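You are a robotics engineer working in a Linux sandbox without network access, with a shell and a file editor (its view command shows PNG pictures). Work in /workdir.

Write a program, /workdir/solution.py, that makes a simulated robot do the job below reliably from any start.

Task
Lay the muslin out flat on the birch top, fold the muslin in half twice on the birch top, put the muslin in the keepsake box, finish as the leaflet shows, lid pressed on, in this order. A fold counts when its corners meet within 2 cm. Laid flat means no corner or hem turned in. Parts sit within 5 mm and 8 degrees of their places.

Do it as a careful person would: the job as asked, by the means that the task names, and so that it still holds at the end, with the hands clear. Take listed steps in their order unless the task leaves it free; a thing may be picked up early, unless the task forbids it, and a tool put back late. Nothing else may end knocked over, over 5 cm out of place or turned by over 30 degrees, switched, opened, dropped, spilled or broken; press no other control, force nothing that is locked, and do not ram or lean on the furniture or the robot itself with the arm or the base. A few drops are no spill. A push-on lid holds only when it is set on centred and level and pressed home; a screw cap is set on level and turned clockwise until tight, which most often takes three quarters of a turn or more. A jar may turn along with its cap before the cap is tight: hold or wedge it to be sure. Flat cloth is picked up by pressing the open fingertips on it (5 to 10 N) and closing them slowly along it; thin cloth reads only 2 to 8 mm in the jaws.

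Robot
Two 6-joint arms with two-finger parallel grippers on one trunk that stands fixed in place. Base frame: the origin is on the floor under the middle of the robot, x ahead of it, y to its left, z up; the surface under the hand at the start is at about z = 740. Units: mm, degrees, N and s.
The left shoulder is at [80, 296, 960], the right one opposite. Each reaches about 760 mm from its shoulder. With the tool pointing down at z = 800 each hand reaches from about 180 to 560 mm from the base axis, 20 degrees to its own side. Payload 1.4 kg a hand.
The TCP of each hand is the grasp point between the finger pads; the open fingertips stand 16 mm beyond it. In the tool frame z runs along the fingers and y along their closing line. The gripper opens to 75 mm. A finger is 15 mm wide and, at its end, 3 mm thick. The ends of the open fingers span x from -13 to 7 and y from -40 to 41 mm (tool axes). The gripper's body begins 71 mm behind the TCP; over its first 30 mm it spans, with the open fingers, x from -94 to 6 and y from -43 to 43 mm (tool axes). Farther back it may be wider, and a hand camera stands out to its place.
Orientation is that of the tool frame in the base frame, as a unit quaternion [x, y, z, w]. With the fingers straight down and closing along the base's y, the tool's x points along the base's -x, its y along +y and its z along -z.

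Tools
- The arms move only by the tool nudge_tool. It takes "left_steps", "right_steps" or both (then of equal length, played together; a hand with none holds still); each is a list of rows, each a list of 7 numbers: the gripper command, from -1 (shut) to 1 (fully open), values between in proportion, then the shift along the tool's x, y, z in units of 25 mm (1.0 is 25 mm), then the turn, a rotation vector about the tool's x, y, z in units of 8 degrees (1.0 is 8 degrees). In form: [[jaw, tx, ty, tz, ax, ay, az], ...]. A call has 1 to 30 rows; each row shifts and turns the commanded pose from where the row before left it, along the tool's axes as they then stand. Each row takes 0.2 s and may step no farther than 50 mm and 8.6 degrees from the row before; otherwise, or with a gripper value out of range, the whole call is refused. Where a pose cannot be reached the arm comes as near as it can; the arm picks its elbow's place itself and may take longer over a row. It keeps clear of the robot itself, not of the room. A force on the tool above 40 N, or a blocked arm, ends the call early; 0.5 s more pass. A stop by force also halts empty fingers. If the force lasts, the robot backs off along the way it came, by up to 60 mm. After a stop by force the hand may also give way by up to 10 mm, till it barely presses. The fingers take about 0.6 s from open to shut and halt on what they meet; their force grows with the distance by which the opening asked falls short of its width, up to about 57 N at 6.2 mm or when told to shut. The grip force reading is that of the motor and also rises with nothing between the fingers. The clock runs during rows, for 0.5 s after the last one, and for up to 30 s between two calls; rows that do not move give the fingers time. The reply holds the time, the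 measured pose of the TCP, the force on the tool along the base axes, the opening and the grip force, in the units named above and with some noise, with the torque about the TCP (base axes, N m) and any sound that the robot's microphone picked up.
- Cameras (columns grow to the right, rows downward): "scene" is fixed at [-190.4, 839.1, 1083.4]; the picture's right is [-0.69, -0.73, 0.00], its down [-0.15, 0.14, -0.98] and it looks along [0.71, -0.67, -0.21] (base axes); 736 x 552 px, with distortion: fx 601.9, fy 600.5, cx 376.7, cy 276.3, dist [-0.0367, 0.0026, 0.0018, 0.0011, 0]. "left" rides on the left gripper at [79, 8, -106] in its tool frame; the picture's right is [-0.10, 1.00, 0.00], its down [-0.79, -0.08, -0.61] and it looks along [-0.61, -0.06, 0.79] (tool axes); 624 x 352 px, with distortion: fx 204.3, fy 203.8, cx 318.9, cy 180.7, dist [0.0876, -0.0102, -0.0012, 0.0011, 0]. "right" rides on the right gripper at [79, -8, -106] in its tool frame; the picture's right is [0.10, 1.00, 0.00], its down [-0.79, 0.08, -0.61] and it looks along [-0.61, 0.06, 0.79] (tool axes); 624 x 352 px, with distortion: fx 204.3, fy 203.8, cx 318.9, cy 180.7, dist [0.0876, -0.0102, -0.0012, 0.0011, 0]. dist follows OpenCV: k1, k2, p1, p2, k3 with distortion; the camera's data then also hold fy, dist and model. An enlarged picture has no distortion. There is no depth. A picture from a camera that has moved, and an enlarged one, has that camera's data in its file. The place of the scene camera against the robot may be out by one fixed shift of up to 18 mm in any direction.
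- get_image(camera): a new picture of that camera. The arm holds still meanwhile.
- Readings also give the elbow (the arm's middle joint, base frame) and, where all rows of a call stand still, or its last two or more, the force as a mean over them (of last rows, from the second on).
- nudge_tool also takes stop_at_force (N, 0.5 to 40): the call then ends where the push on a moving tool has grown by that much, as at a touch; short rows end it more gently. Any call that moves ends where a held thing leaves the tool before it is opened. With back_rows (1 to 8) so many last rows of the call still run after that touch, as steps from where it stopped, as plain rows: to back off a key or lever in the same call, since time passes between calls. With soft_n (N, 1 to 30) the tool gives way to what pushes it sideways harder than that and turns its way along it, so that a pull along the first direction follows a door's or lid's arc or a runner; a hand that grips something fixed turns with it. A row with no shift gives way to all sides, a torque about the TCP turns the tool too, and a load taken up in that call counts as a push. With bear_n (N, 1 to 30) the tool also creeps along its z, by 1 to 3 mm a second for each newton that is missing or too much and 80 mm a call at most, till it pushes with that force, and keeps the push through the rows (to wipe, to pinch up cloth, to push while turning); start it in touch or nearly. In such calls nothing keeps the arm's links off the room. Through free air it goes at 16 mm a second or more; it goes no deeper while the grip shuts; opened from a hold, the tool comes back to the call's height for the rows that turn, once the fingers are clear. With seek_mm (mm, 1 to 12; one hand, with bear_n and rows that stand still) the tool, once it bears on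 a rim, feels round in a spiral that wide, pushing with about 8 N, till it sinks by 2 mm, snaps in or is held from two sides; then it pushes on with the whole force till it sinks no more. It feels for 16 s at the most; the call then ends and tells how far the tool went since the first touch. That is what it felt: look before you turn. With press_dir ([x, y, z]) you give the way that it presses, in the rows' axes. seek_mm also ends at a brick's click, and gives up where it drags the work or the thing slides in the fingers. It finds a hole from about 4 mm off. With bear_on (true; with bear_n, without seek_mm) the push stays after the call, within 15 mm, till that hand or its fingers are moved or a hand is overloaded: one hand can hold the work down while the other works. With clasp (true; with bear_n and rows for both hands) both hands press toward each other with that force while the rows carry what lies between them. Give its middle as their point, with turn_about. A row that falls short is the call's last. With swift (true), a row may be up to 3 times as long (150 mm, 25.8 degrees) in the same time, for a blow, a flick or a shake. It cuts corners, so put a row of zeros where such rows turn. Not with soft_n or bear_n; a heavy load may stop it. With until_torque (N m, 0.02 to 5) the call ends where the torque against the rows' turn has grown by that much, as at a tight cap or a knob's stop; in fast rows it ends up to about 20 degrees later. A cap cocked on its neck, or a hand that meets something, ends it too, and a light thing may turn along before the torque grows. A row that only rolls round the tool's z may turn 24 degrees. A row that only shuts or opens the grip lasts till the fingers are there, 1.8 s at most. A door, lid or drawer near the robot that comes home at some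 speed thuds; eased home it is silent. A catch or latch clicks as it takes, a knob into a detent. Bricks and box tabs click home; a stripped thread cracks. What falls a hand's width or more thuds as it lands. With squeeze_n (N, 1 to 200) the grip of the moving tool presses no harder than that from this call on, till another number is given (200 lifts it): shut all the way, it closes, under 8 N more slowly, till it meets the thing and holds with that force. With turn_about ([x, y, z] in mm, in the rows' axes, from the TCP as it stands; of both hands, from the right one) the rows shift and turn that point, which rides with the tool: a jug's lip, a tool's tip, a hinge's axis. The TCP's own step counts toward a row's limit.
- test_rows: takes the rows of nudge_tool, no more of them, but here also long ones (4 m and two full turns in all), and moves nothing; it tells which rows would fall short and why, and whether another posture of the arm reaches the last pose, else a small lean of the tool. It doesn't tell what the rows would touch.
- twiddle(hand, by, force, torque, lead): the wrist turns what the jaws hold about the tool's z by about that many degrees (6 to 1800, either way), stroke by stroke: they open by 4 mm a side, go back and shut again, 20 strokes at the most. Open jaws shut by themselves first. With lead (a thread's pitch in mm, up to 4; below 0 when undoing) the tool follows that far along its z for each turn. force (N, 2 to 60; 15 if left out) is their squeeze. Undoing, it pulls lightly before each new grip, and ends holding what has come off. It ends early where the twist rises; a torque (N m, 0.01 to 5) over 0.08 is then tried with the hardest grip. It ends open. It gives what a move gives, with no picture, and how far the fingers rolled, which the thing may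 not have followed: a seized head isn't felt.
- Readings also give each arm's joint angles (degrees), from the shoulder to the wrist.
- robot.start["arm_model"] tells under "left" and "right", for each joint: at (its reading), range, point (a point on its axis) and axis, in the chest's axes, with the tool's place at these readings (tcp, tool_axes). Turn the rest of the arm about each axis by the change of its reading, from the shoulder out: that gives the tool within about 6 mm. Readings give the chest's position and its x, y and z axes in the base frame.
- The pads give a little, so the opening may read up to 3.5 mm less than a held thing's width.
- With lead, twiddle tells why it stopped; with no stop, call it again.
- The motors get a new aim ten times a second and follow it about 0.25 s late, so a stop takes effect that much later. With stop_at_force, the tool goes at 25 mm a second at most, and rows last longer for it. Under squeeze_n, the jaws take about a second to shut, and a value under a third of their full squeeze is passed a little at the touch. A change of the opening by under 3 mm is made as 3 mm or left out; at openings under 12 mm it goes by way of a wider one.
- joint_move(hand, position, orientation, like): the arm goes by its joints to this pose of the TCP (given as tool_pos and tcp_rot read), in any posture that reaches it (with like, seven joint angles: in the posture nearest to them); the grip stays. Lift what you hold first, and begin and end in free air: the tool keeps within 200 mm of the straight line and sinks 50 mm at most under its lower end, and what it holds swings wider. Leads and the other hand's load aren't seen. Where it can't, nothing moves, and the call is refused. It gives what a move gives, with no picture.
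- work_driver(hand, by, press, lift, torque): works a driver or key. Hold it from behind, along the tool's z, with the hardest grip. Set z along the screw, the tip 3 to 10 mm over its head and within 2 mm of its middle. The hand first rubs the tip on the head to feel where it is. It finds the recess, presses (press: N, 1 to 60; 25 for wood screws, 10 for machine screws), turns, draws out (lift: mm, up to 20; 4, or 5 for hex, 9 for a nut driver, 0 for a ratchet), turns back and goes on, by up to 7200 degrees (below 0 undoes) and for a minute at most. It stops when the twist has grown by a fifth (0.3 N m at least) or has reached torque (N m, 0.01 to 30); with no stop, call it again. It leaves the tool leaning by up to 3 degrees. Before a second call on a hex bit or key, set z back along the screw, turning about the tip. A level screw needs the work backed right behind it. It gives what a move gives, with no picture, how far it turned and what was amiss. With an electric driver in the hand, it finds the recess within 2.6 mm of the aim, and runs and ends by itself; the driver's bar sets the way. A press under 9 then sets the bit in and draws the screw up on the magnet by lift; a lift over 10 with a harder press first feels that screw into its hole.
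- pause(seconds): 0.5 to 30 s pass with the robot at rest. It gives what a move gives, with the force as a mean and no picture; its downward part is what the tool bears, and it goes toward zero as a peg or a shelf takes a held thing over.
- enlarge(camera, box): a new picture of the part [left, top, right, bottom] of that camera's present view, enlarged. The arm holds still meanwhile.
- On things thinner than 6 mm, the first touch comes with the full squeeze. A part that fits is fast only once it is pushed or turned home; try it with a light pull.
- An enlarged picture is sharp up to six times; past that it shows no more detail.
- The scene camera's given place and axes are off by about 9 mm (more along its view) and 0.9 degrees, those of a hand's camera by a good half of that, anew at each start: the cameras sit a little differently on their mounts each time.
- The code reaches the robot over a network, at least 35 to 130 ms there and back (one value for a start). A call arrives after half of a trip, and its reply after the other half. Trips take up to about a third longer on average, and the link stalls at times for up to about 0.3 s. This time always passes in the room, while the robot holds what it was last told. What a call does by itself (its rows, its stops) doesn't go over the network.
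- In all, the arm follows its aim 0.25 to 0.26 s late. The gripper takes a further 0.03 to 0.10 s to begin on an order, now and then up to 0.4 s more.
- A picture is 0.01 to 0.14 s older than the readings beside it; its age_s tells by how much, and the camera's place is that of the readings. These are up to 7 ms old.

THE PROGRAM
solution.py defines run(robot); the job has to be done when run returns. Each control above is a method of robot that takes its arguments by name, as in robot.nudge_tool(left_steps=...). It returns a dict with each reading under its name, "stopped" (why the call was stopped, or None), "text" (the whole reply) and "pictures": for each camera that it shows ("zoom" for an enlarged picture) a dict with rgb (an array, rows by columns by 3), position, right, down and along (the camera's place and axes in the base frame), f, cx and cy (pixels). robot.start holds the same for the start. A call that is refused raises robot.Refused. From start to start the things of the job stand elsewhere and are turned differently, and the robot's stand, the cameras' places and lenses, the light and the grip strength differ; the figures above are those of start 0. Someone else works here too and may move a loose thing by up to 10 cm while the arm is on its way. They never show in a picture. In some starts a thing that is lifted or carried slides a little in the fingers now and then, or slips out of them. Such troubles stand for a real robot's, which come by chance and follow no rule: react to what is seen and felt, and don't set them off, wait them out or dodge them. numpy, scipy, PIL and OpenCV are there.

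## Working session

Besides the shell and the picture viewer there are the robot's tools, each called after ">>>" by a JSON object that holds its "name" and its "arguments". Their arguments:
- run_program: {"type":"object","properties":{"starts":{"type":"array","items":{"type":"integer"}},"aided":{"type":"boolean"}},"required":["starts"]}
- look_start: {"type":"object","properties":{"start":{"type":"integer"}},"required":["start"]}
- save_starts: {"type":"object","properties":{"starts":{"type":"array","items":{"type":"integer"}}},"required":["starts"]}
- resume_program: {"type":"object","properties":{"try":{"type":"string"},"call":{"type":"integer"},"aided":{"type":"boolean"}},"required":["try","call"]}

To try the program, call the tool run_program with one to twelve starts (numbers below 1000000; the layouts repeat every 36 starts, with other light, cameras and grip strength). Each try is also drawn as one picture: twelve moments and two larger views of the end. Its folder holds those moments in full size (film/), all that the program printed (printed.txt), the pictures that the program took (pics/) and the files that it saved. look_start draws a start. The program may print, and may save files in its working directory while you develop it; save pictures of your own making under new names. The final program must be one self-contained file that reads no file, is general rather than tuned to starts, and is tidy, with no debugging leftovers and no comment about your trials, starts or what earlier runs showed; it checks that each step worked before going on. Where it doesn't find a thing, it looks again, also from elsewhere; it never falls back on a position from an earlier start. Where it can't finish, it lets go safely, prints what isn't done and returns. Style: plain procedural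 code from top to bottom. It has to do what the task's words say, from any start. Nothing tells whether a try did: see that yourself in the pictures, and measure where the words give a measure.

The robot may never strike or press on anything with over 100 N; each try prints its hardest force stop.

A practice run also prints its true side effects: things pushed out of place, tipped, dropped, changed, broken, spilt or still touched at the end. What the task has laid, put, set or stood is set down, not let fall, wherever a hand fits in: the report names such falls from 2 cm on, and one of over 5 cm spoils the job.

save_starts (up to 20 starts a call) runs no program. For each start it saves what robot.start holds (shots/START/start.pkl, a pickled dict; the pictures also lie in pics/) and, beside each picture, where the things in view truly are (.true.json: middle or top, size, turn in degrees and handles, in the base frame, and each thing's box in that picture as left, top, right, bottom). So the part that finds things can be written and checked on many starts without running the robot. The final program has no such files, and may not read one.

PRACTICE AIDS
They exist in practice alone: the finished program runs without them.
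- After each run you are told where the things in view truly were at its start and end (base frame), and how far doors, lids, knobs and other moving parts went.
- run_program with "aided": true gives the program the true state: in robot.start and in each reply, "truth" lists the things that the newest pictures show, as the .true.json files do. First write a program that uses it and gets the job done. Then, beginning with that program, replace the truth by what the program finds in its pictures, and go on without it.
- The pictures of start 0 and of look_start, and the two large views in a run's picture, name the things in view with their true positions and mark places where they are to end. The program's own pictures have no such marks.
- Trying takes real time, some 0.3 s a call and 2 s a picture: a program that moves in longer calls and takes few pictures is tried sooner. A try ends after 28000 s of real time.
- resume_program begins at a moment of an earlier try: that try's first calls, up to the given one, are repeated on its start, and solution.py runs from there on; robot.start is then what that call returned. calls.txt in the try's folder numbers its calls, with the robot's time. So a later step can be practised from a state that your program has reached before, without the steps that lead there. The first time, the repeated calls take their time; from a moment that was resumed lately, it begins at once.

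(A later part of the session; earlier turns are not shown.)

```bash
cd /workdir && cat src/p3_cloth.py
```

```text
# ---------------------------------------------------------------- room for the hands

MUSLIN = 271.
HAND_BODY = np.array([[-44, 0, z] + 50 * heading(a) for a in range(0, 360, 30) for z in (-71, -120, -166)]
                     + [[x, y, z] for x in (55, 100) for y in (-28, 28) for z in (-95, -125)])
FINGER_PROFILE = [(6, -70), (6, 16), (-5, 16), (-39, -24), (-55, -35), (-94, -46)]
FINGER = np.vstack([np.linspace([a[0], 0, a[1]], [b[0], 0, b[1]], 9) for a, b in zip(FINGER_PROFILE, FINGER_PROFILE[1:])])
BLOCKS = [('box', (101 * x, 101 * y, 35), (4 + 100 * abs(y), 4 + 100 * abs(x), 35)) for x, y in ((1, 0), (-1, 0), (0, 1), (0, -1))]
BLOCKS += [(name, (0, 0, SIZE[name][2] / 2), np.divide(SIZE[name], 2)) for name in ('lid', 'tray', 'tin', 'brick')]


def clear(pose, width=56, margin=10, taken=None):
    """Whether a hand in that pose stays off the wall, the leaflets and all things but the one to be taken."""
    points = placed(np.vstack([HAND_BODY, FINGER + (width / 2 + 2) * Y, FINGER - (width / 2 + 2) * Y]), pose)
    ahead, left, up = (points - STATE['home'][0]).T
    if np.any((left < margin - 812 + 34 * (up > 170)) | (ahead > 265 + up / 2) & (abs(left + 220) > 195)):
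        return False
    return not any(np.all(abs((points - THINGS[name][0]) @ THINGS[name][1] - middle) < np.add(half, margin), 1).any()
                   for name, middle, half in BLOCKS if name != taken and name in THINGS)


def apart(poses):
    left, right = (placed(np.vstack([HAND_BODY, [[0, -30, FINGERTIP], [0, 30, FINGERTIP]]]), poses[hand]) for hand in HANDS)
    return np.linalg.norm(left[:, None] - right, axis=-1).min() > 45


def lane(forward=0., left=0., z=TABLE):
    """A point of the free lane between box and lid, measured from the middle of its near end."""
    return at_height(STATE['lane'] + [forward, left, 0], z)


# ---------------------------------------------------------------- seeing the muslin

def muslin_outline(views, middle):
    """Points 2 mm apart round the part of the table that some view shows green and none shows bare."""
    grid = ground(middle, (640, 840), TABLE + 2, 1.5)
    pixels = [project(view, grid) for view in views]
    green, wood = (np.any([sample(colour(view, name), at) > 0 for view, at in zip(views, pixels)], 0)
                   for name in ('green', 'wood'))
    mask = cv2.morphologyEx(np.uint8(green & ~wood), cv2.MORPH_OPEN, np.ones((3, 3), np.uint8))
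    contours = cv2.findContours(mask, cv2.RETR_EXTERNAL, cv2.CHAIN_APPROX_NONE)[0]
    if not contours or max(map(cv2.contourArea, contours)) < 1500:
        return None
    cells = max(contours, key=cv2.contourArea)[:, 0]
    points = grid[cells[:, 1], cells[:, 0], :2]
    points = (points + np.roll(points, 1, 0) + np.roll(points, -1, 0)) / 3
    run = np.r_[0, np.cumsum(distance(points[1:], points[:-1]))]
    along = np.arange(0, run[-1], 2)
    return np.stack([np.interp(along, run, points[:, 0]), np.interp(along, run, points[:, 1]), 0 * along + TABLE], 1)


def see_muslin():
    for height, aside in ((1020, 150), (1100, 260)):
        move_both({hand: leaning(hand, lane(120, aside * SIDE[hand], height), downward(-80 * SIDE[hand], 12))
                   for hand in HANDS}, jaw=75, rest=2)
        views = [picture(hand) for hand in HANDS]
        edge = muslin_outline(views, lane(120))
        if edge is not None:
            grid = ground(lane(300), (200, 500), TABLE + 5, 5.)
            pink = np.any([sample(colour(view, 'pink'), project(view, grid)) > 0 for view in views], 0)
            STATE['shirt'] = grid[cv2.erode(np.uint8(pink), np.ones((2, 2), np.uint8)) > 0]
            return views, edge
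    raise RuntimeError('the muslin is not to be seen')


def spread(edge):
    """The share of the muslin's area that its outline covers."""
    return cv2.contourArea(np.float32(edge[:, :2])) / MUSLIN ** 2


def filled(edge, grid):
    """Which points of the grid lie within the outline."""
    cells = (edge - grid[0, 0])[:, 1::-1] / (grid[1, 0, 0] - grid[0, 0, 0])
    return cv2.fillPoly(np.zeros(grid.shape[:2], np.uint8), [np.int32(cells + .5)], 1)


def tips(views, edge):
    """The outline's tips: place, way inward, and doubt that it is a free corner, which is sharp and unshaded."""
    def angles(steps):
        a, b = ((np.roll(edge, s, 0) - edge)[:, :2] @ [1, 1j] for s in (steps, -steps))
        return np.degrees(np.angle(a / b)) % 360, np.angle(a / abs(a) + b / abs(b), deg=True)

    (wide, inward), (fine, _) = angles(15), angles(5)
    if np.mean(wide) > 180:
        wide, fine = 360 - wide, 360 - fine
    sharpest = np.min([np.roll(wide + fine, s) for s in range(-12, 13)], 0)
    grid = ground(edge.mean(0), (460, 460), TABLE + 2, 2.)
    inside = grid[cv2.erode(filled(edge, grid), np.ones((5, 5), np.uint8)) > 0]
    levels = [sample(view['rgb'][..., 1], project(view, inside)) for view in views]
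    light = np.min([level / (np.percentile(level, 70) + .01) for level in levels], 0)
    found = []
    for i in np.nonzero((wide + fine == sharpest) & (wide < 140))[0]:
        shade = 1 - np.percentile(np.r_[light[distance(inside, edge[i]) < 40], 1], 5)
        doubt = max(wide[i] - 95, 0) / 20 + max(fine[i] - 120, 0) / 30 + 3 * np.clip(shade - .1, 0, .5)
        found.append((edge[i], heading(inward[i]), doubt))
    return found


def rectangle(edge, about=0.):
    """The pose, with a yaw near that given, and the length and width of the rectangle that encloses the outline."""
    middle, size, yaw = cv2.minAreaRect(np.float32(edge[:, :2]))
    size = np.array(size if abs(wrap(yaw - about, 180)) < 45 else size[::-1])
    return (at_height(middle, TABLE), turn((about + wrap(yaw - about, 90)) * Z)), size


def corners(edge, about=0., part=.9):
    """Where the outline's sides, taken along that part of their length, would meet: place, way inward, and shortfall."""
    pose, size = rectangle(edge, about)
    local, found = ((edge - pose[0]) @ pose[1])[:, :2], {}
    for end in (-1, 1):
        for hand in HANDS:
            depth, sides = .5 - local * [end, SIDE[hand]] / size, []
            for across, along in (depth.T, depth.T[::-1]):
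                line = cv2.fitLine(np.float32(local[(across < .25) & (along > .1) & (along < part)]), cv2.DIST_L1, 0, .01, .01).ravel()
                sides.append(np.cross([*line[2:], 1], [*(line[2:] + line[:2]), 1]))
            meeting = np.cross(*sides)
            point, inward = placed([*meeting[:2] / meeting[2], 0], pose), -unit(pose[1] @ [end, SIDE[hand], 0])
            found[end, hand] = point, inward, np.min((edge - point) @ inward)
    return found


def is_square(edge):
    size = rectangle(edge)[1]
    return spread(edge) > .85 and size.min() > MUSLIN - 20 and size.max() < MUSLIN + 25


def stands_up(view, spot):
    """Whether a corner at that spot stands up, which puts its inner face in shade."""
    grid = ground(spot, (90, 90), TABLE + 2, 1.)
    pixels = project(view, grid)
    green = cv2.erode(np.uint8(sample(colour(view, 'green'), pixels) > 0), np.ones((5, 5), np.uint8)) > 0
    level, near = sample(view['rgb'][..., 1], pixels), green & (distance(grid, spot) < 30)
    return near.sum() > 100 and np.percentile(level[near], 3) < .78 * np.median(level[green])


def hem_curls(views, edge):
    """Whether the near hem stands up, which throws a dark band along it."""
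    left, right = (corners(edge)[-1, hand][0] for hand in HANDS)
    grid = np.linspace(left, right, 30)[2:-2, None] + np.outer(range(2, 40, 2), unit(np.cross(left - right, Z))) + 2 * Z
    levels = np.array([sample(view['rgb'][..., 1], project(view, grid)) for view in views])
    return np.median(np.min(levels[..., :-5].min(-1) / (levels[..., -5:].mean(-1) + .01), 0)) < .77


def lies_flat(views, edge, leeway):
    """Whether the outline is the full square, with four sharp corners and no hem standing up."""
    gaps = [gap - limit for part, limit in ((.9, 13), (.35, 8.5)) for _, _, gap in corners(edge, 0, part).values()]
    return max(gaps) < 2.5 * leeway and spread(edge) > .97 - .015 * leeway and not hem_curls(views, edge)


# ---------------------------------------------------------------- handling the muslin

LAY = [(70, 296), (45, 294), (22, 290), (8, 284), (0, 278), (0, 274), (0, 272), (0, 272), (0, 272), (25, 265),
       (50, 258), (78, 249), (106, 236), (135, 217), (163, 192), (191, 162), (219, 131), (247, 99), (275, 68)]
LEAN = 30.
SCOOPS = (1.4, .2, 2.6, -.8)                        # by how many degrees the outer finger is dipped for a pinch at a hem
MISSES = {hand: [0, 1.5, 2.2, 2.7] for hand in HANDS}
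LOOKS = 60
UNCURL = [(3, 20, 15), (15, 42, 35), (32, 60, 58), (50, 75, 75), (32, 58, 60), (16, 38, 45), (2, 18, 40)]
FIRST_FOLD = [(0, 151), (12, 143), (30, 137), (50, 131), (70, 124), (90, 115), (110, 103),
              (130, 88), (150, 69), (170, 47), (186, 27)]


def pinch_pose(hand, spot, yaw, pitch, roll=0):
    rotation = downward(yaw, pitch, roll)
    pose = spot - rotation @ [np.clip(pitch, -5, 5), 0, FINGERTIP], rotation
    fits = reachable(hand, pose, 5) and reachable(hand, (pose[0] + 25 * Z, rotation), 2) and clear(pose)
    return pose if fits and np.all(distance(STATE['shirt'], spot) > 45) else None


def scoop(hand):
    """The dip that has served this hand best."""
    return SCOOPS[np.argmin(MISSES[hand])]


def corner_pinch(hand, tip, yaw, pitch, depth):
    """The pose in which one finger lands inside that tip and the other, a little lower, beyond its edge."""
    point, inward = tip[:2]
    side = np.sign(heading(yaw + 90) @ inward)
    return pinch_pose(hand, point + 20 * inward + (depth - 14) * side * heading(yaw + 90), yaw, pitch, scoop(hand) * side)


def facing_poses(pose_for, axis=90.):
    """Of the poses that pose_for(hand, yaw, pitch) offers, those in which the hands best face each other."""
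    options = {}
    for hand in HANDS:
        tries = [(2 * splay ** 2 + pitch ** 2, pose_for(hand, axis - 90 - 88 * SIDE[hand] + splay, pitch))
                 for splay in (-45, -30, -15, 0, 15, 30, 45) for pitch in range(8, 45, 6)]
        options[hand] = [option for option in tries if option[1]]
    pairs = [(a + b, {'left': left, 'right': right}) for a, left in options['left'] for b, right in options['right']]
    return next((poses for _, poses in sorted(pairs, key=lambda pair: pair[0]) if apart(poses)), None)


def pair_poses(ends, depth):
    return facing_poses(lambda hand, yaw, pitch: corner_pinch(hand, ends[hand], yaw, pitch, depth),
                        bearing(ends['left'][0] - ends['right'][0]))


def single_pose(hand, spot, inward, dip=0):
    """The most upright pose with the fingers' ends at that spot, closing about along inward, with the outer one dipped."""
    tries = [(splay, pitch, flip) for splay in (0, -15, 15, -30, 30) for pitch in range(-16, 41, 8) for flip in (-90, 90)]
    for splay, pitch, flip in sorted(tries, key=lambda option: 9 * option[0] ** 2 + option[1] ** 2):
        yaw = bearing(inward) + flip + splay
        pose = abs(wrap(yaw - azimuth(hand, spot))) < 100 and pinch_pose(hand, spot, yaw, pitch, -dip * flip / 90)
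        if pose:
            return pose
    return None


def holding(hand):
    return JAW[hand] == 0 and opening(hand) > .5


def lift(hands, height, **options):
    return move_both({hand: raised(hand, aimed(hand), height) for hand in hands}, **options)


def press_down(poses):
    """Lowers the hands onto the table at these poses, and keeps them true to them until they press on it."""
    heights = []
    while len(heights) < 4 or len(heights) < 11 and np.any(np.subtract(heights[-4], heights[-1]) > 2):
        aims = {}
        for hand, pose in poses.items():
            position, rotation = corrected(hand, pose)
            aims[hand] = at_height(position, max(aimed(hand)[0][2] - 9, where(hand)[0][2] - 16)), rotation
        move_both(aims, step=6)
        heights.append([where(hand)[0][2] for hand in poses])


def close_on_cloth(hands, top_only):
    """Shuts the fingers in their smallest steps, which gathers all layers, or in one, which gathers the top one."""
    steps = [0] if top_only else [*np.linspace(38, 12, 9)[1:], 0]
    JAW.update(dict.fromkeys(hands, 0.))
    send({hand: [[step / 37.5 - 1, 0, 0, 0, 0, 0, 0] for step in steps] for hand in hands})


def pinch(poses, top_only=False, weight=0):
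    """Presses the open fingertips on the cloth and closes them along it. True if every hand holds some.

    With a weight, the outcome counts for or against the dip that each hand has used.
    """
    near = {hand: (position + 14 * Z, rotation) for hand, (position, rotation) in poses.items()}
    move_both({hand: raised(hand, pose, 100) for hand, pose in poses.items()}, jaw=38)
    if move_both(near, step=25):
        home_in(near, 2, 2)
        aims = {hand: aimed(hand) for hand in poses}
        press_down(poses)
        close_on_cloth(poses, top_only)
        move_both(aims, step=12); say('   held', [opening(hand) for hand in poses], [scoop(hand) for hand in poses])
        for hand in poses:
            used = np.argmin(MISSES[hand])
            MISSES[hand][used] = max(MISSES[hand][used] + weight * (-.4 if holding(hand) else 1), 0)
    if all(map(holding, poses)):
        return True
    grip(poses, 45)
    lift(poses, 110, step=30)
    return False


def let_go(hands, away):
    """Opens the fingers a little and draws them off the cloth that way and up."""
    grip(hands, 30)
    paths = {}
    for hand in hands:
        position, rotation = aimed(hand)
        paths[hand] = [leaning(hand, position + run * away + rise * Z, rotation)
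                       for run, rise in ((8, 6), (16, 14), (22, 26), (25, 45), (25, 75), (25, 110))]
    play(paths)


def abreast(middle, half, lean=0., axis=90.):
    """Poses of the hands facing each other across middle, with the fingers leant forward as far as they can be."""
    poses, least = {}, int(np.clip((120 - half) * .55, 8, 42))
    for hand in HANDS:
        point, yaw = middle + SIDE[hand] * half * heading(axis), axis - 90 - 85 * SIDE[hand]
        tries = ((point, turn(-angle * heading(axis)) @ downward(yaw, pitch)) for angle in np.linspace(lean, 0, 12)
                 for pitch in range(least, least + (23 if point[2] < 800 and not lean else 1), 2))
        poses[hand] = (next((pose for pose in tries if reachable(hand, pose, 5)), None)
                       or leaning(hand, point, downward(yaw, least)))
    return poses


def glide(poses, **options):
    return play({hand: [pair[hand] for pair in poses] for hand in HANDS}, **options)


def span():
    return distance(where('left')[0], where('right')[0])


def hang(tension):
    """Lifts the muslin and draws the hands apart until it is taut between them. Gives half of their distance."""
    lift(HANDS, 45)
    first = {hand: aimed(hand) for hand in HANDS}
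    start, axis = (first['left'][0] + first['right'][0]) / 2, bearing(first['left'][0] - first['right'][0])
    half, end, poses = min(span() / 2, 120), lane(215, 0, TABLE + 292), []
    last = abreast(end, half)
    for part in np.linspace(0, 1, 11)[1:]:
        middle = at_height(start + part * (end - start), start[2] + part ** .6 * (end[2] - start[2]))
        poses.append({hand: leaning(hand, middle + SIDE[hand] * half * heading(axis + part * (90 - axis)),
                                    between(first[hand], last[hand], part)[1]) for hand in HANDS})
    glide(poses, rest=1)
    lag = min(2 * half - span(), 0)
    while half < 136 and 2 * half - span() < tension + lag and all(map(holding, HANDS)):
        half += 5
        move_both(abreast(end, half))
    return span() / 2


def lay(half):
    """Lets the hanging muslin down while the hands draw it toward the robot, so that its lower hem trails."""
    glide([abreast(lane(335 - run, 0, TABLE + z), half, LEAN * np.clip((run - 100) / 120, 0, 1)) for run, z in LAY])
    poses = abreast(lane(39, 0, TABLE + 44), half - 4, LEAN)
    move_both(poses, step=15)
    home_in(poses, 4, 1)
    let_go(HANDS, -X)


def corner_pairs(views, edge):
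    """Pairs of tips, each with the doubt that they are neighbouring corners, and the way from the muslin to them."""
    found = tips(views, edge)
    for left, right in ((a, b) for a in found for b in found if a[0][1] > b[0][1] and 70 < distance(a[0], b[0]) < 300):
        normal = np.cross(unit(left[0] - right[0]), Z)
        across = (edge - left[0]) @ normal
        doubt = left[2] + right[2] + min(across.max(), -across.min()) / 30 + min(abs(distance(left[0], right[0]) - 262) / 35, 2.5)
        yield doubt, {'left': left, 'right': right}, bearing(-np.sign(across.mean()) * normal)


def drop_in_lane(hand):
    """Carries what one hand holds of the muslin over the lane and lets it down there."""
    rotation = downward(-40 * SIDE[hand])
    lift([hand], 150)
    move(hand, *(leaning(hand, lane(x, y * SIDE[hand], z), rotation)
                 for x, y, z in ((200, 0, 1080), (220, -30, 1020), (160, 20, 900), (60, 70, 790))), step=30)
    let_go([hand], 0 * X)


def nearer_hand(point):
    """The hand on that point's side of the lane; the other one is moved out of its way."""
    hand = HANDS[int(point[1] < lane()[1])]
    park(HANDS[hand == 'left'])
    return hand


def fetch_muslin(views, edge, dice, depth):
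    """Takes the muslin by one tip and brings it into the lane."""
    for point, inward, _ in sorted(tips(views, edge), key=lambda tip: tip[2] + distance(tip[0], lane(130)) / 100 + dice()):
        hand = nearer_hand(point)
        pose = single_pose(hand, point + (8 + depth) * inward, inward, scoop(hand))
        if pose:
            return pinch({hand: pose}, True) and drop_in_lane(hand)
    raise RuntimeError('the muslin lies out of reach')


def shake_out(edge, poses, top_only=False):
    """Hangs the muslin between the hands and lays it down again. True if both hands kept their hold."""
    if not pinch(poses, top_only, spread(edge) > .45):
        return False
    half = hang(8 if is_square(edge) else 12)
    held = [hand for hand in HANDS if holding(hand)]
    if len(held) == 2:
        lay(half)
    elif held:
        park(HANDS[held[0] == 'left'], jaw=75)
        drop_in_lane(held[0])
    return len(held) == 2


def leant_out(hand, ends, rotation, inward, lean):
    """The pose with the fingers' ends there, leant against inward by that angle or as far as the arm allows."""
    tries = (turn(angle * np.cross(inward, Z)) @ rotation for angle in np.linspace(lean, 0, 20))
    poses = [(ends - axes @ [0, 0, FINGERTIP], axes) for axes in tries]
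    return next((pose for pose in poses if reachable(hand, pose, 4) and clear(pose, 0)), None) or leaning(hand, *poses[-1])


def uncurl(hand, end, point, inward, gap):
    """Takes a near (-1) or far (1) corner by its faces, if it stands up or lies on top, and bends it back until it is flat."""
    tries = (pinch_pose(hand, point + 1.15 * gap * inward, bearing(inward) + 90 * SIDE[hand], pitch, -5 * SIDE[hand])
             for pitch in (-6, 2, 10, 18, 26, 34))
    pose = next(filter(None, tries), None)
    if not pose:
        return
    near = pose[0] + 16 * Z, pose[1]
    if move(hand, raised(hand, pose, 70), near, jaw=min(56 + gap, 75), step=30):
        home_in({hand: near}, 2, 2)
        press_down({hand: pose})
        shift(hand, 13 * Z, step=9); closeup(hand, 45)
        grip([hand], 0); closeup(hand, 45); note_uncurl(hand, point, inward)
    if holding(hand):
        start = at_height(placed(FINGERTIP * Z, where(hand)), TABLE)
        poses = [leant_out(hand, start + (1.5 + end / 2) * run * inward + z * Z, pose[1], inward, lean) for run, z, lean in UNCURL]
        move(hand, *poses[:4], step=18, rest=2); closeup(hand, 90)
        move(hand, *poses[4:], step=18)
        home_in({hand: poses[-1]}, 3, 1)
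        let_go([hand], -inward * (end < 0))
    else:
        lift([hand], 90, jaw=45)


def drag_muslin(way, width=66):
    """Presses both fingers on the muslin and slides all its layers along a way of spots, each with its turn."""
    options = [(yaw, pitch) for yaw in range(-120, 91, 5) for pitch in (8, -6, -20, 20)]
    for yaw, pitch in sorted(options, key=lambda option: abs(option[0] + way[-1][1] / 2 + 65) + 2 * abs(option[1] - 8)):
        poses = [pinch_pose('left', spot, yaw + angle, pitch) for spot, angle in way]
        if all(poses) and all(reachable('left', between(a, b, part)) for a, b in zip(poses, poses[1:]) for part in (.25, .5, .75)):
            break
    else:
        return False
    path = poses[:1]
    for pose in poses[1:]:
        path += route('left', path[-1], pose, 18)
    near = path[0][0] + 14 * Z, path[0][1]
    move('left', raised('left', near, 66), near, jaw=width)
    home_in({'left': near}, 2)
    press_down({'left': path[0]})
    log = []; force = []
    for pose in path + path[-1:] * 3:
        position, rotation = corrected('left', pose, 1)
        log.append(round(np.degrees(np.arcsin(where('left')[1][2, 1])), 1))
        press = np.clip((distance(position, shoulder('left')) / 66) ** 2, 8, 24)    # the arm is stiffer close in
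        move('left', (at_height(position, where('left')[0][2] - press), rotation), step=3.5); force.append((round(press), round(STATE['reply']['left_wrist_force'][2])))
        if pose is path[-1] and distance(where('left')[0], pose[0]) < 3:
            break
    say('   dragged', yaw, pitch, round(way[-1][1]), where('left')[0] - path[-1][0], turn_vector(where('left')[1] @ path[-1][1].T), 'slopes', np.array(log), 'F', force[::2])
    lift(['left'], 80, step=20)
    return True


def twist_muslin(edge, angle):
    """Turns the muslin on the table, and draws it into the lane."""
    park('right')
    return drag_muslin([(rectangle(edge)[0][0], 0), (lane(150, 25), angle)])


def in_lane(edge):
    middle, rotation = rectangle(edge)[0]
    return np.all(abs(middle - lane(160)) < [45, 35, 1]) and abs(bearing(rotation[:, 0])) < 16


def open_further(views, edge, stuck, first, dice):
    """Shakes the muslin out by its likeliest pair of corners. The longer it has been stuck, the more else is tried."""
    depth, near_cost = 6 + 20 * (stuck % 4 == 2 and spread(edge) < .5), 1.5 if first or stuck else 2.5
    options = sorted(corner_pairs(views, edge), key=lambda pair: pair[0] + abs(wrap(pair[2], 180)) / 90
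                     + near_cost * (abs(pair[2]) > 125) + dice() * min(stuck / 2, 3))
    for doubt, ends, side in options if stuck < 7 else []:
        poses = abs(wrap(side, 180)) < 85 and pair_poses(ends, depth)
        if poses:
            return shake_out(edge, poses, stuck % 2 == 1)
        if stuck and doubt < 3 and spread(edge) > .5 and 45 < abs(side) < 125 and twist_muslin(edge, -np.clip(side, -80, 80)):
            return False
    return fetch_muslin(views, edge, dice, depth)


def far_hem(edge):
    """The ends of the far hem as tips, drawn in along it where a corner is turned."""
    ends = {}
    for hand in HANDS:
        point, inward, gap = corners(edge)[1, hand]
        along = turn(45 * SIDE[hand] * Z) @ inward
        nearest = np.argmin(distance(edge, point + (14 + 1.4 * np.clip(gap - 6, 0, 20)) * along))
        ends[hand] = edge[nearest] - 14 * along, inward
    return ends


def uncurl_corners(views, edge):
    """Bends back the corners that are curled up. True if there were any."""
    curled = [(hand, end, point, inward, gap) for (end, hand), (point, inward, gap) in corners(edge).items()
              if (gap > 6 if end < 0 else gap > 8 and stands_up(views[hand == 'left'], point + gap * inward))]
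    for corner in curled:
        uncurl(*corner)
    return bool(curled)


def flatten(stuck=0):
    """Works on the muslin until it lies flat in the lane, and gives its outline then."""
    dice, best, uncurled = np.random.default_rng(stuck).random, 0, False
    for attempt in range(LOOKS):
        views, edge = see_muslin()
        gained = spread(edge) > best + .04 or stuck == 7
        stuck, best = (stuck * (attempt == 0), spread(edge)) if gained else (stuck + 1, best - .03)
        poses = None
        if is_square(edge):
            if not uncurled and uncurl_corners(views, edge):
                uncurled = True
                continue
            if in_lane(edge) and lies_flat(views, edge, np.clip(attempt / 12 - .7, 0, 1)):
                return edge
            poses, stuck, best = pair_poses(far_hem(edge), 8), 0, 0
        if shake_out(edge, poses) if poses else open_further(views, edge, stuck, attempt < 2, dice):
            uncurled = False
    raise RuntimeError('the muslin does not lie flat')


def middle_line(edge):
    """The middles of the muslin's left and right hem."""
    found = corners(edge)
    return {hand: (found[-1, hand][0] + found[1, hand][0]) / 2 for hand in HANDS}


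def pinch_middle(edge):
    """Takes the muslin at both ends of its middle line. Gives those ends, or None.

    Where a hand has missed, the finger that has dragged the hem along is raised for the next try.
    """
    spots, dips = middle_line(edge), dict.fromkeys(HANDS, 0.)
    for _ in range(4):
        across = unit(spots['left'] - spots['right'])
        poses = facing_poses(lambda hand, yaw, pitch: pinch_pose(hand, spots[hand] - 14 * SIDE[hand] * across, yaw, pitch,
                                                                 -SIDE[hand] * dips[hand]), bearing(across))
        if poses and pinch(poses):
            return spots
        edge = see_muslin()[1]
        if not poses or not is_square(edge):
            break
        before, spots = spots, middle_line(edge)
        dips = {hand: dips[hand] + np.clip((spots[hand] - before[hand])[0] / 8, -1.2, 1.2) for hand in HANDS}; say('   dips', dips)
    return None


def fold_once(edge):
    """Lifts the muslin by its middle line, so that it hangs double, and lays it down. True if the hands kept hold."""
    spots = pinch_middle(edge)
    if not spots:
        return False
    half, middle, axis = span() / 2 + 3, (spots['left'] + spots['right']) / 2, bearing(spots['left'] - spots['right'])
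    move_both(abreast(middle + 60 * Z, half, 0, axis), step=25)
    glide([abreast(middle + part * (lane(230) - middle) + z * Z, half, part * LEAN, 90 + (1 - part) * (axis - 90))
           for part, z in ((0, 100), (.1, 135), (.4, 160), (.7, 165), (1, 165))], rest=2); muslin('fold hangs')
    glide([abreast(lane(230 - run, 0, TABLE + z), half, LEAN) for run, z in FIRST_FOLD])
    held = all(map(holding, HANDS))
    let_go(HANDS, -X)
    return held
```

```bash
cd /workdir && cat src/p1_arm.py src/p6_job.py
```

```text
"""Lay out and fold the muslin, pack the keepsake box as the leaflet shows, and press its lid on.

Lengths are in mm and angles in degrees, in the base frame. A pose is (position, rotation matrix).
"""
import cv2
import numpy as np
from scipy.ndimage import map_coordinates
from scipy.spatial.transform import Rotation
from scipy.stats import theilslopes

HANDS = ('left', 'right')
SIDE = {'left': 1, 'right': -1}
X, Y, Z = np.eye(3)
TABLE = 740.
FINGERTIP = 16.
JOINT_RANGE = np.array([[-140, 140], [-88, 118], [16, 175], [-88, 88], [-88, 88], [-118, 118.]])
HAND_HULL = np.array([[79, 0, -106], [-94, -43, -71], [-94, 43, -71], [6, -43, -71], [6, 43, -71.]])
TRUNK_FRONT, TRUNK_TOP, TRUNK_SIDE = 190., 895., 505.

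STATE = {}                                          # the robot and its newest readings
AIM = {}                                            # each hand's commanded pose, as the motors read
JAW = {}                                            # each hand's commanded opening
ERROR = {hand: np.zeros(15) for hand in HANDS}      # joint offsets, camera shift and turn, shoulder shift
THINGS = {}                                         # the pose in which each thing was last seen


# ---------------------------------------------------------------- geometry

def turn(vector):
    return cv2.Rodrigues(np.radians(np.asarray(vector, float)))[0]


def turn_vector(rotation):
    return Rotation.from_matrix(rotation).as_rotvec(degrees=True)


def unit(vector):
    return vector / np.linalg.norm(vector)


def distance(a, b):
    return np.linalg.norm(np.asarray(a)[..., :2] - np.asarray(b)[..., :2], axis=-1)


def bearing(vector):
    return np.degrees(np.arctan2(vector[1], vector[0]))


def heading(yaw):
    return turn(yaw * Z)[:, 0]


def wrap(angle, period=360):
    return (angle + period / 2) % period - period / 2


def at_height(point, z):
    return np.array([point[0], point[1], z], float)


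def placed(points, pose):
    return np.asarray(points) @ pose[1].T + pose[0]


def downward(yaw=0., pitch=0., roll=0.):
    """A tool that points down, faces along yaw, and has its fingertips swung forward by pitch."""
    return turn(yaw * Z) @ turn(-pitch * Y) @ turn(roll * X) @ np.diag([-1., 1., -1.])


# ---------------------------------------------------------------- kinematics

def shoulder(hand):
    return np.array([60., 300. * SIDE[hand], 960.])


def azimuth(hand, point):
    return bearing(np.asarray(point)[:2] - shoulder(hand)[:2])


def tool_pose(hand, q):
    rotation = turn(q[0] * Z)
    position = shoulder(hand) + rotation @ [20, 0, 0]
    for angle, link in zip(q[1:4], ([0, 0, 264.2], [-59.8, 0, 245], [0, 0, 73.8])):
        rotation = rotation @ turn(angle * Y)
        position = position + rotation @ link
    rotation = rotation @ turn(q[4] * X) @ turn(q[5] * Z)
    return position + rotation @ [44.1, 0, 166.6], rotation


def joints(hand, pose):
    """The joint angles for a pose; beyond the arm's length, those of the stretched arm."""
    position, rotation = pose
    wrist = position - rotation @ [44.1, 0, 166.6] - shoulder(hand)
    swing = bearing(wrist)
    local = turn(-swing * Z) @ rotation
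    side = np.degrees(np.arcsin(-local[1, 2]))
    pitch = np.degrees(np.arctan2(local[0, 2], local[2, 2])) % 360
    roll = bearing((turn(-side * X) @ turn(-pitch * Y) @ local)[:, 0])
    out = np.hypot(*wrist[:2]) - 20 - 73.8 * np.sin(np.radians(pitch))
    up = wrist[2] - 73.8 * np.cos(np.radians(pitch))
    bend = np.arccos(np.clip((out ** 2 + up ** 2 - 264.2 ** 2 - 252.2 ** 2) / (2 * 264.2 * 252.2), -1, 1))
    upper = np.degrees(np.arctan2(out, up) - np.arctan2(252.2 * np.sin(bend), 264.2 + 252.2 * np.cos(bend)))
    elbow = np.degrees(bend) + 13.72
    return np.array([swing, upper, elbow, pitch - upper - elbow, side, roll])


def slack(q, error):
    """How far the joints truly stand from their readings: fixed offsets and the elbow's sag."""
    return error[:6] + [0, 0, .55 * np.sin(np.radians(q[1] + q[2] - 14)), 0, 0, 0]


def true_pose(hand, q, error=None):
    error = ERROR[hand] if error is None else error
    position, rotation = tool_pose(hand, q + slack(q, error))
    return position + error[12:], rotation


def read_joints(hand, pose):
    q = joints(hand, (pose[0] - ERROR[hand][12:], pose[1]))
    return q - slack(q, ERROR[hand])


def reachable(hand, pose, margin=3.):
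    q, hull = read_joints(hand, pose), placed(HAND_HULL, pose)
    return bool(np.all(q > JOINT_RANGE[:, 0] + margin) and np.all(q < JOINT_RANGE[:, 1] - margin) and q[2] > 35
                and np.all((hull[:, 0] > TRUNK_FRONT + margin) | (hull[:, 2] > TRUNK_TOP) | (abs(hull[:, 1]) > TRUNK_SIDE)))


def leaning(hand, position, rotation):
    """That pose, leant as little as the arm needs to reach it, and drawn toward its resting pose if that is not enough."""
    for part in np.arange(0, 1, .05):
        point, axes = between((np.asarray(position, float), rotation), rest_pose(hand), part)
        for lean in sorted(range(-24, 70, 2), key=abs):
            pose = point, turn(lean * heading(azimuth(hand, point) - 90)) @ axes
            if reachable(hand, pose):
                return pose
    return rest_pose(hand)


def pitched(hand, ends, yaw, least=0):
    """The pose with the fingers' ends at that point, closing level, and pitched as little as the arm needs."""
    for pitch in range(least, 50, 2):
        rotation = downward(yaw, pitch)
        pose = ends - rotation @ [0, 0, FINGERTIP], rotation
        if reachable(hand, pose, 5) and reachable(hand, (pose[0] + 25 * Z, rotation), 2):
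            return pose
    return None


def raised(hand, pose, height):
    return leaning(hand, pose[0] + height * Z, pose[1])


# ---------------------------------------------------------------- motion

def reading(hand):
    reply = STATE['reply']
    return np.array(reply[hand + '_tool_pos'], float), Rotation.from_quat(reply[hand + '_tcp_rot']).as_matrix()


def where(hand):
    return true_pose(hand, joints(hand, reading(hand)))


def aimed(hand):
    return true_pose(hand, joints(hand, AIM[hand]))


def opening(hand):
    return STATE['reply'][hand + '_gripper_width']


def step_count(a, b, step, spin=None):
    angle = np.linalg.norm(turn_vector(a[1].T @ b[1]))
    return max(1, int(np.ceil(max(np.linalg.norm(b[0] - a[0]) / step, angle / (spin or min(7.5, step / 4 + 2))))))


def between(a, b, part):
    return a[0] + (b[0] - a[0]) * part, a[1] @ turn(turn_vector(a[1].T @ b[1]) * part)


def route(hand, a, b, step=40., count=None):
    """Poses along the straight line from a to b; by way of the joints where that is out of reach."""
    count = count or step_count(a, b, step)
    path = [between(a, b, (i + 1) / count) for i in range(count)]
    if all(reachable(hand, pose, .5) for pose in path[:-1]):
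        return path
    first, last = read_joints(hand, a), read_joints(hand, b)
    while True:
        path = [true_pose(hand, first + (last - first) * (i + 1) / count) for i in range(count)]
        if all(step_count(u, v, step) == 1 for u, v in zip([a] + path, path)):
            return path
        count += 1


def rows_for(paths, jaw):
    """The rows that take the hands along their paths; long steps are split, and AIM and JAW follow."""
    rows = {hand: [] for hand in paths}
    JAW.update({} if jaw is None else dict.fromkeys(paths, float(jaw)))
    for i in range(max(len(path) for path in paths.values())):
        legs = {hand: (AIM[hand], tool_pose(hand, read_joints(hand, path[min(i, len(path) - 1)])))
                for hand, path in paths.items()}
        count = max(step_count(*leg, 48, 8.3) for leg in legs.values())
        for hand, leg in legs.items():
            for part in np.arange(1, count + 1) / count:
                (position, rotation), AIM[hand] = AIM[hand], between(*leg, part)
                step = np.r_[rotation.T @ (AIM[hand][0] - position) / 25, turn_vector(rotation.T @ AIM[hand][1]) / 8]
                rows[hand].append([JAW[hand] / 37.5 - 1] + np.round(step, 6).tolist())
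    return rows


def send(rows, **options):
    """Has the hands run their rows, and listens for the lid. False if they were stopped on the way."""
    reply = STATE['reply'] = STATE['robot'].nudge_tool(**{hand + '_steps': rows[hand] for hand in rows}, **options)
    STATE['snapped'] = 'pop' not in reply['text'] and ('snap' in reply['text'] or STATE.get('snapped'))
    if not reply['stopped'] and 'as far as' not in reply['text']:
        return True
    for hand in rows:
        AIM[hand] = reading(hand)
        if not reply['stopped']:
            renew_aim(hand)
    return False


def play(paths, jaw=None, rest=0, **options):
    """Runs the hands along paths of true poses. False if they were stopped on the way."""
    rows = rows_for({hand: path + path[-1:] * rest for hand, path in paths.items()}, jaw)
    return all(send({hand: rows[hand][first:first + 30] for hand in rows}, **options)
               for first in range(0, max(map(len, rows.values())), 30))


def renew_aim(hand):
    """Gives the robot the hand's aim outright, after rows that it could not follow to their end."""
    try:
        STATE['reply'] = STATE['robot'].joint_move(hand=hand, position=AIM[hand][0].tolist(),
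                                                   orientation=Rotation.from_matrix(AIM[hand][1]).as_quat().tolist())
    except STATE['robot'].Refused:
        pass


def move(hand, *poses, step=40., jaw=None, rest=0, **options):
    path = [aimed(hand)]
    for pose in poses:
        path += route(hand, path[-1], pose, step)
    return play({hand: path[1:]}, jaw, rest, **options)


def shift(hand, offset, **options):
    position, rotation = aimed(hand)
    return move(hand, leaning(hand, position + offset, rotation), **options)


def move_both(poses, step=40., jaw=None, rest=0, count=None, **options):
    count = count or max(step_count(aimed(hand), pose, step) for hand, pose in poses.items())
    paths = {hand: route(hand, aimed(hand), pose, step, count) for hand, pose in poses.items()}
    return play(paths, jaw, rest, **options)


def corrected(hand, pose, gain=.85):
    """The hand's aim, moved on by what the hand still lacks of that pose."""
    (position, rotation), aim = where(hand), aimed(hand)
    return aim[0] + gain * (pose[0] - position), turn(gain * turn_vector(pose[1] @ rotation.T)) @ aim[1]


def home_in(poses, tolerance=2.5, rounds=3):
    for _ in range(rounds):
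        off = {hand: pose for hand, pose in poses.items() if np.linalg.norm(pose[0] - where(hand)[0]) > tolerance}
        if not off:
            return
        move_both({hand: corrected(hand, pose) for hand, pose in off.items()}, step=15)


def grip(hands, width):
    """Sets the fingers to that opening, with the arms at rest."""
    JAW.update(dict.fromkeys(hands, float(width)))
    send({hand: [[width / 37.5 - 1, 0, 0, 0, 0, 0, 0]] for hand in hands})


def rest_pose(hand):
    return np.array([280., 300. * SIDE[hand], 980.]), downward()


def park(hand, **options):
    move(hand, leaning(hand, *rest_pose(hand)), **options)


# ---------------------------------------------------------------- the job

def slide_box(spot):
    """Draws the box along the table to that spot by its right wall."""
    for attempt in range(4):
        if not locate('left', 'box'):
            break
        position, rotation = THINGS['box'] = THINGS['box'][0], seat('lid')[1]
        if distance(position, spot) < 12 and abs(bearing(rotation[:, 0])) < 4:
            park('left')
            return
        far = distance(shoulder('left'), spot) > 450
        grasp = pitched('left', placed([-10, -102, 52], THINGS['box']), bearing(rotation[:, 0]), 12 * far)
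        move('left', raised('left', grasp, 100), raised('left', grasp, 40), jaw=30)
        if lower('left', grasp) < 8:
            grip(['left'], 0)
            note_grasp('left', THINGS['box'])
            goal = hand_for((spot, np.eye(3)))
            move('left', corrected('left', goal, 1), step=15)
            home_in({'left': goal}, 3, 2)
            THINGS['box'] = upright((at_height(in_hand('left')[0], TABLE), in_hand('left')[1]))
            grip(['left'], 30)
        lift(['left'], 60)
    raise RuntimeError('the box could not be moved')


def clear_lane():
    """Moves the lid to the right and the box to the left, which leaves room for the muslin between them."""
    home = STATE['home'][0]
    STATE['middle'] = np.array([max(home[0] - 25, 320), max(home[1] - 315, -20), TABLE])
    for name in ('tray', 'tin', 'brick'):
        if not locate('right', name):
            raise RuntimeError(f'the {name} was not found')
    x = max(home[0] - 65, 265)
    y = max([home[1] - 560] + [THINGS[name][0][1] + 148 for name in ('tin', 'brick') if THINGS[name][0][0] < x + 146])
    bring('lid', np.array([x, y, TABLE + 5]))
    tray_end = placed([[x, y, 0] for x in (-28, 28) for y in (-100, 100)], THINGS['tray'])[:, 1].max()
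    STATE['lane'] = np.array([max(home[0] - 105, 255), max(home[1] - 225, tray_end + 170), TABLE])
    slide_box(home + [160, 245, 0])


def stowed():
    """Whether the muslin is seen to lie within the box."""
    views = [look('left', placed([-20, 0, 10], THINGS['box']), yaw, 190) for yaw in (-25, 15)]
    edge = muslin_outline(views, THINGS['box'][0])
    return edge is not None and np.all(over('box', edge, 8))


def retrieve_muslin():
    """Takes the muslin by its top layer, wherever it lies on the left side, and lets it down in the lane."""
    for attempt in range(4):
        views = [look('left', spot, yaw, 190) for spot in (brink(80, -110), THINGS['box'][0]) for yaw in (-40, 25)]
        edge = muslin_outline(views, brink(80, -110))
        if edge is None or edge[:, 1].max() < lane(0, 260)[1]:
            return
        for point, inward, _ in sorted(tips(views, edge), key=lambda tip: tip[0][1] - tip[0][0]):
            pose = single_pose('left', point + (30 + 10 * attempt) * inward, inward)
            if pose:
                if pinch({'left': pose}, True):
                    drop_in_lane('left')
                break


def pack_muslin():
    """Lays the muslin flat, folds it twice and puts it in the box. A step that spoils it sends it back to the start."""
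    for attempt in range(6):
        if not fold_once(flatten(min(attempt, 1))):
            continue
        edge = see_muslin()[1]
        if not folded(edge, 1, 0, 14):
            continue
        park('right')
        views, edge, yaw = fold_again(edge)
        if folded(edge, 2, yaw) and creases(views, edge) < 550 + 200 * attempt and stow_muslin(edge, yaw) and stowed():
            return
        retrieve_muslin()
    raise RuntimeError('the muslin could not be folded and put in the box')


def withdraw():
    """Sets down whatever a hand holds, and takes both hands clear."""
    for hand in HANDS:
        if JAW[hand] == 0 and opening(hand) > 8:
            lower(hand, (at_height(where(hand)[0], TABLE + FINGERTIP), where(hand)[1]))
        grip([hand], 75)
        lift([hand], 100)
        park(hand)


def run(robot):
    to_do = ['muslin', 'tray', 'tin', 'brick', 'lid']
    begin(robot)
    try:
        calibrate()
        STATE['home'] = THINGS['box']
        clear_lane()
        find_brink()
        pack_muslin()
        to_do.remove('muslin')
        slide_box(STATE['home'][0])
        while to_do:
            put_in_place(to_do[0])
            to_do.pop(0)
        print('Done: the muslin is folded, the box is packed and its lid is pressed on.')
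    except (RuntimeError, robot.Refused) as trouble:
        print(f'Stopped, because {trouble}. Not in place: {", ".join(to_do) or "the box"}.')
        withdraw()
```

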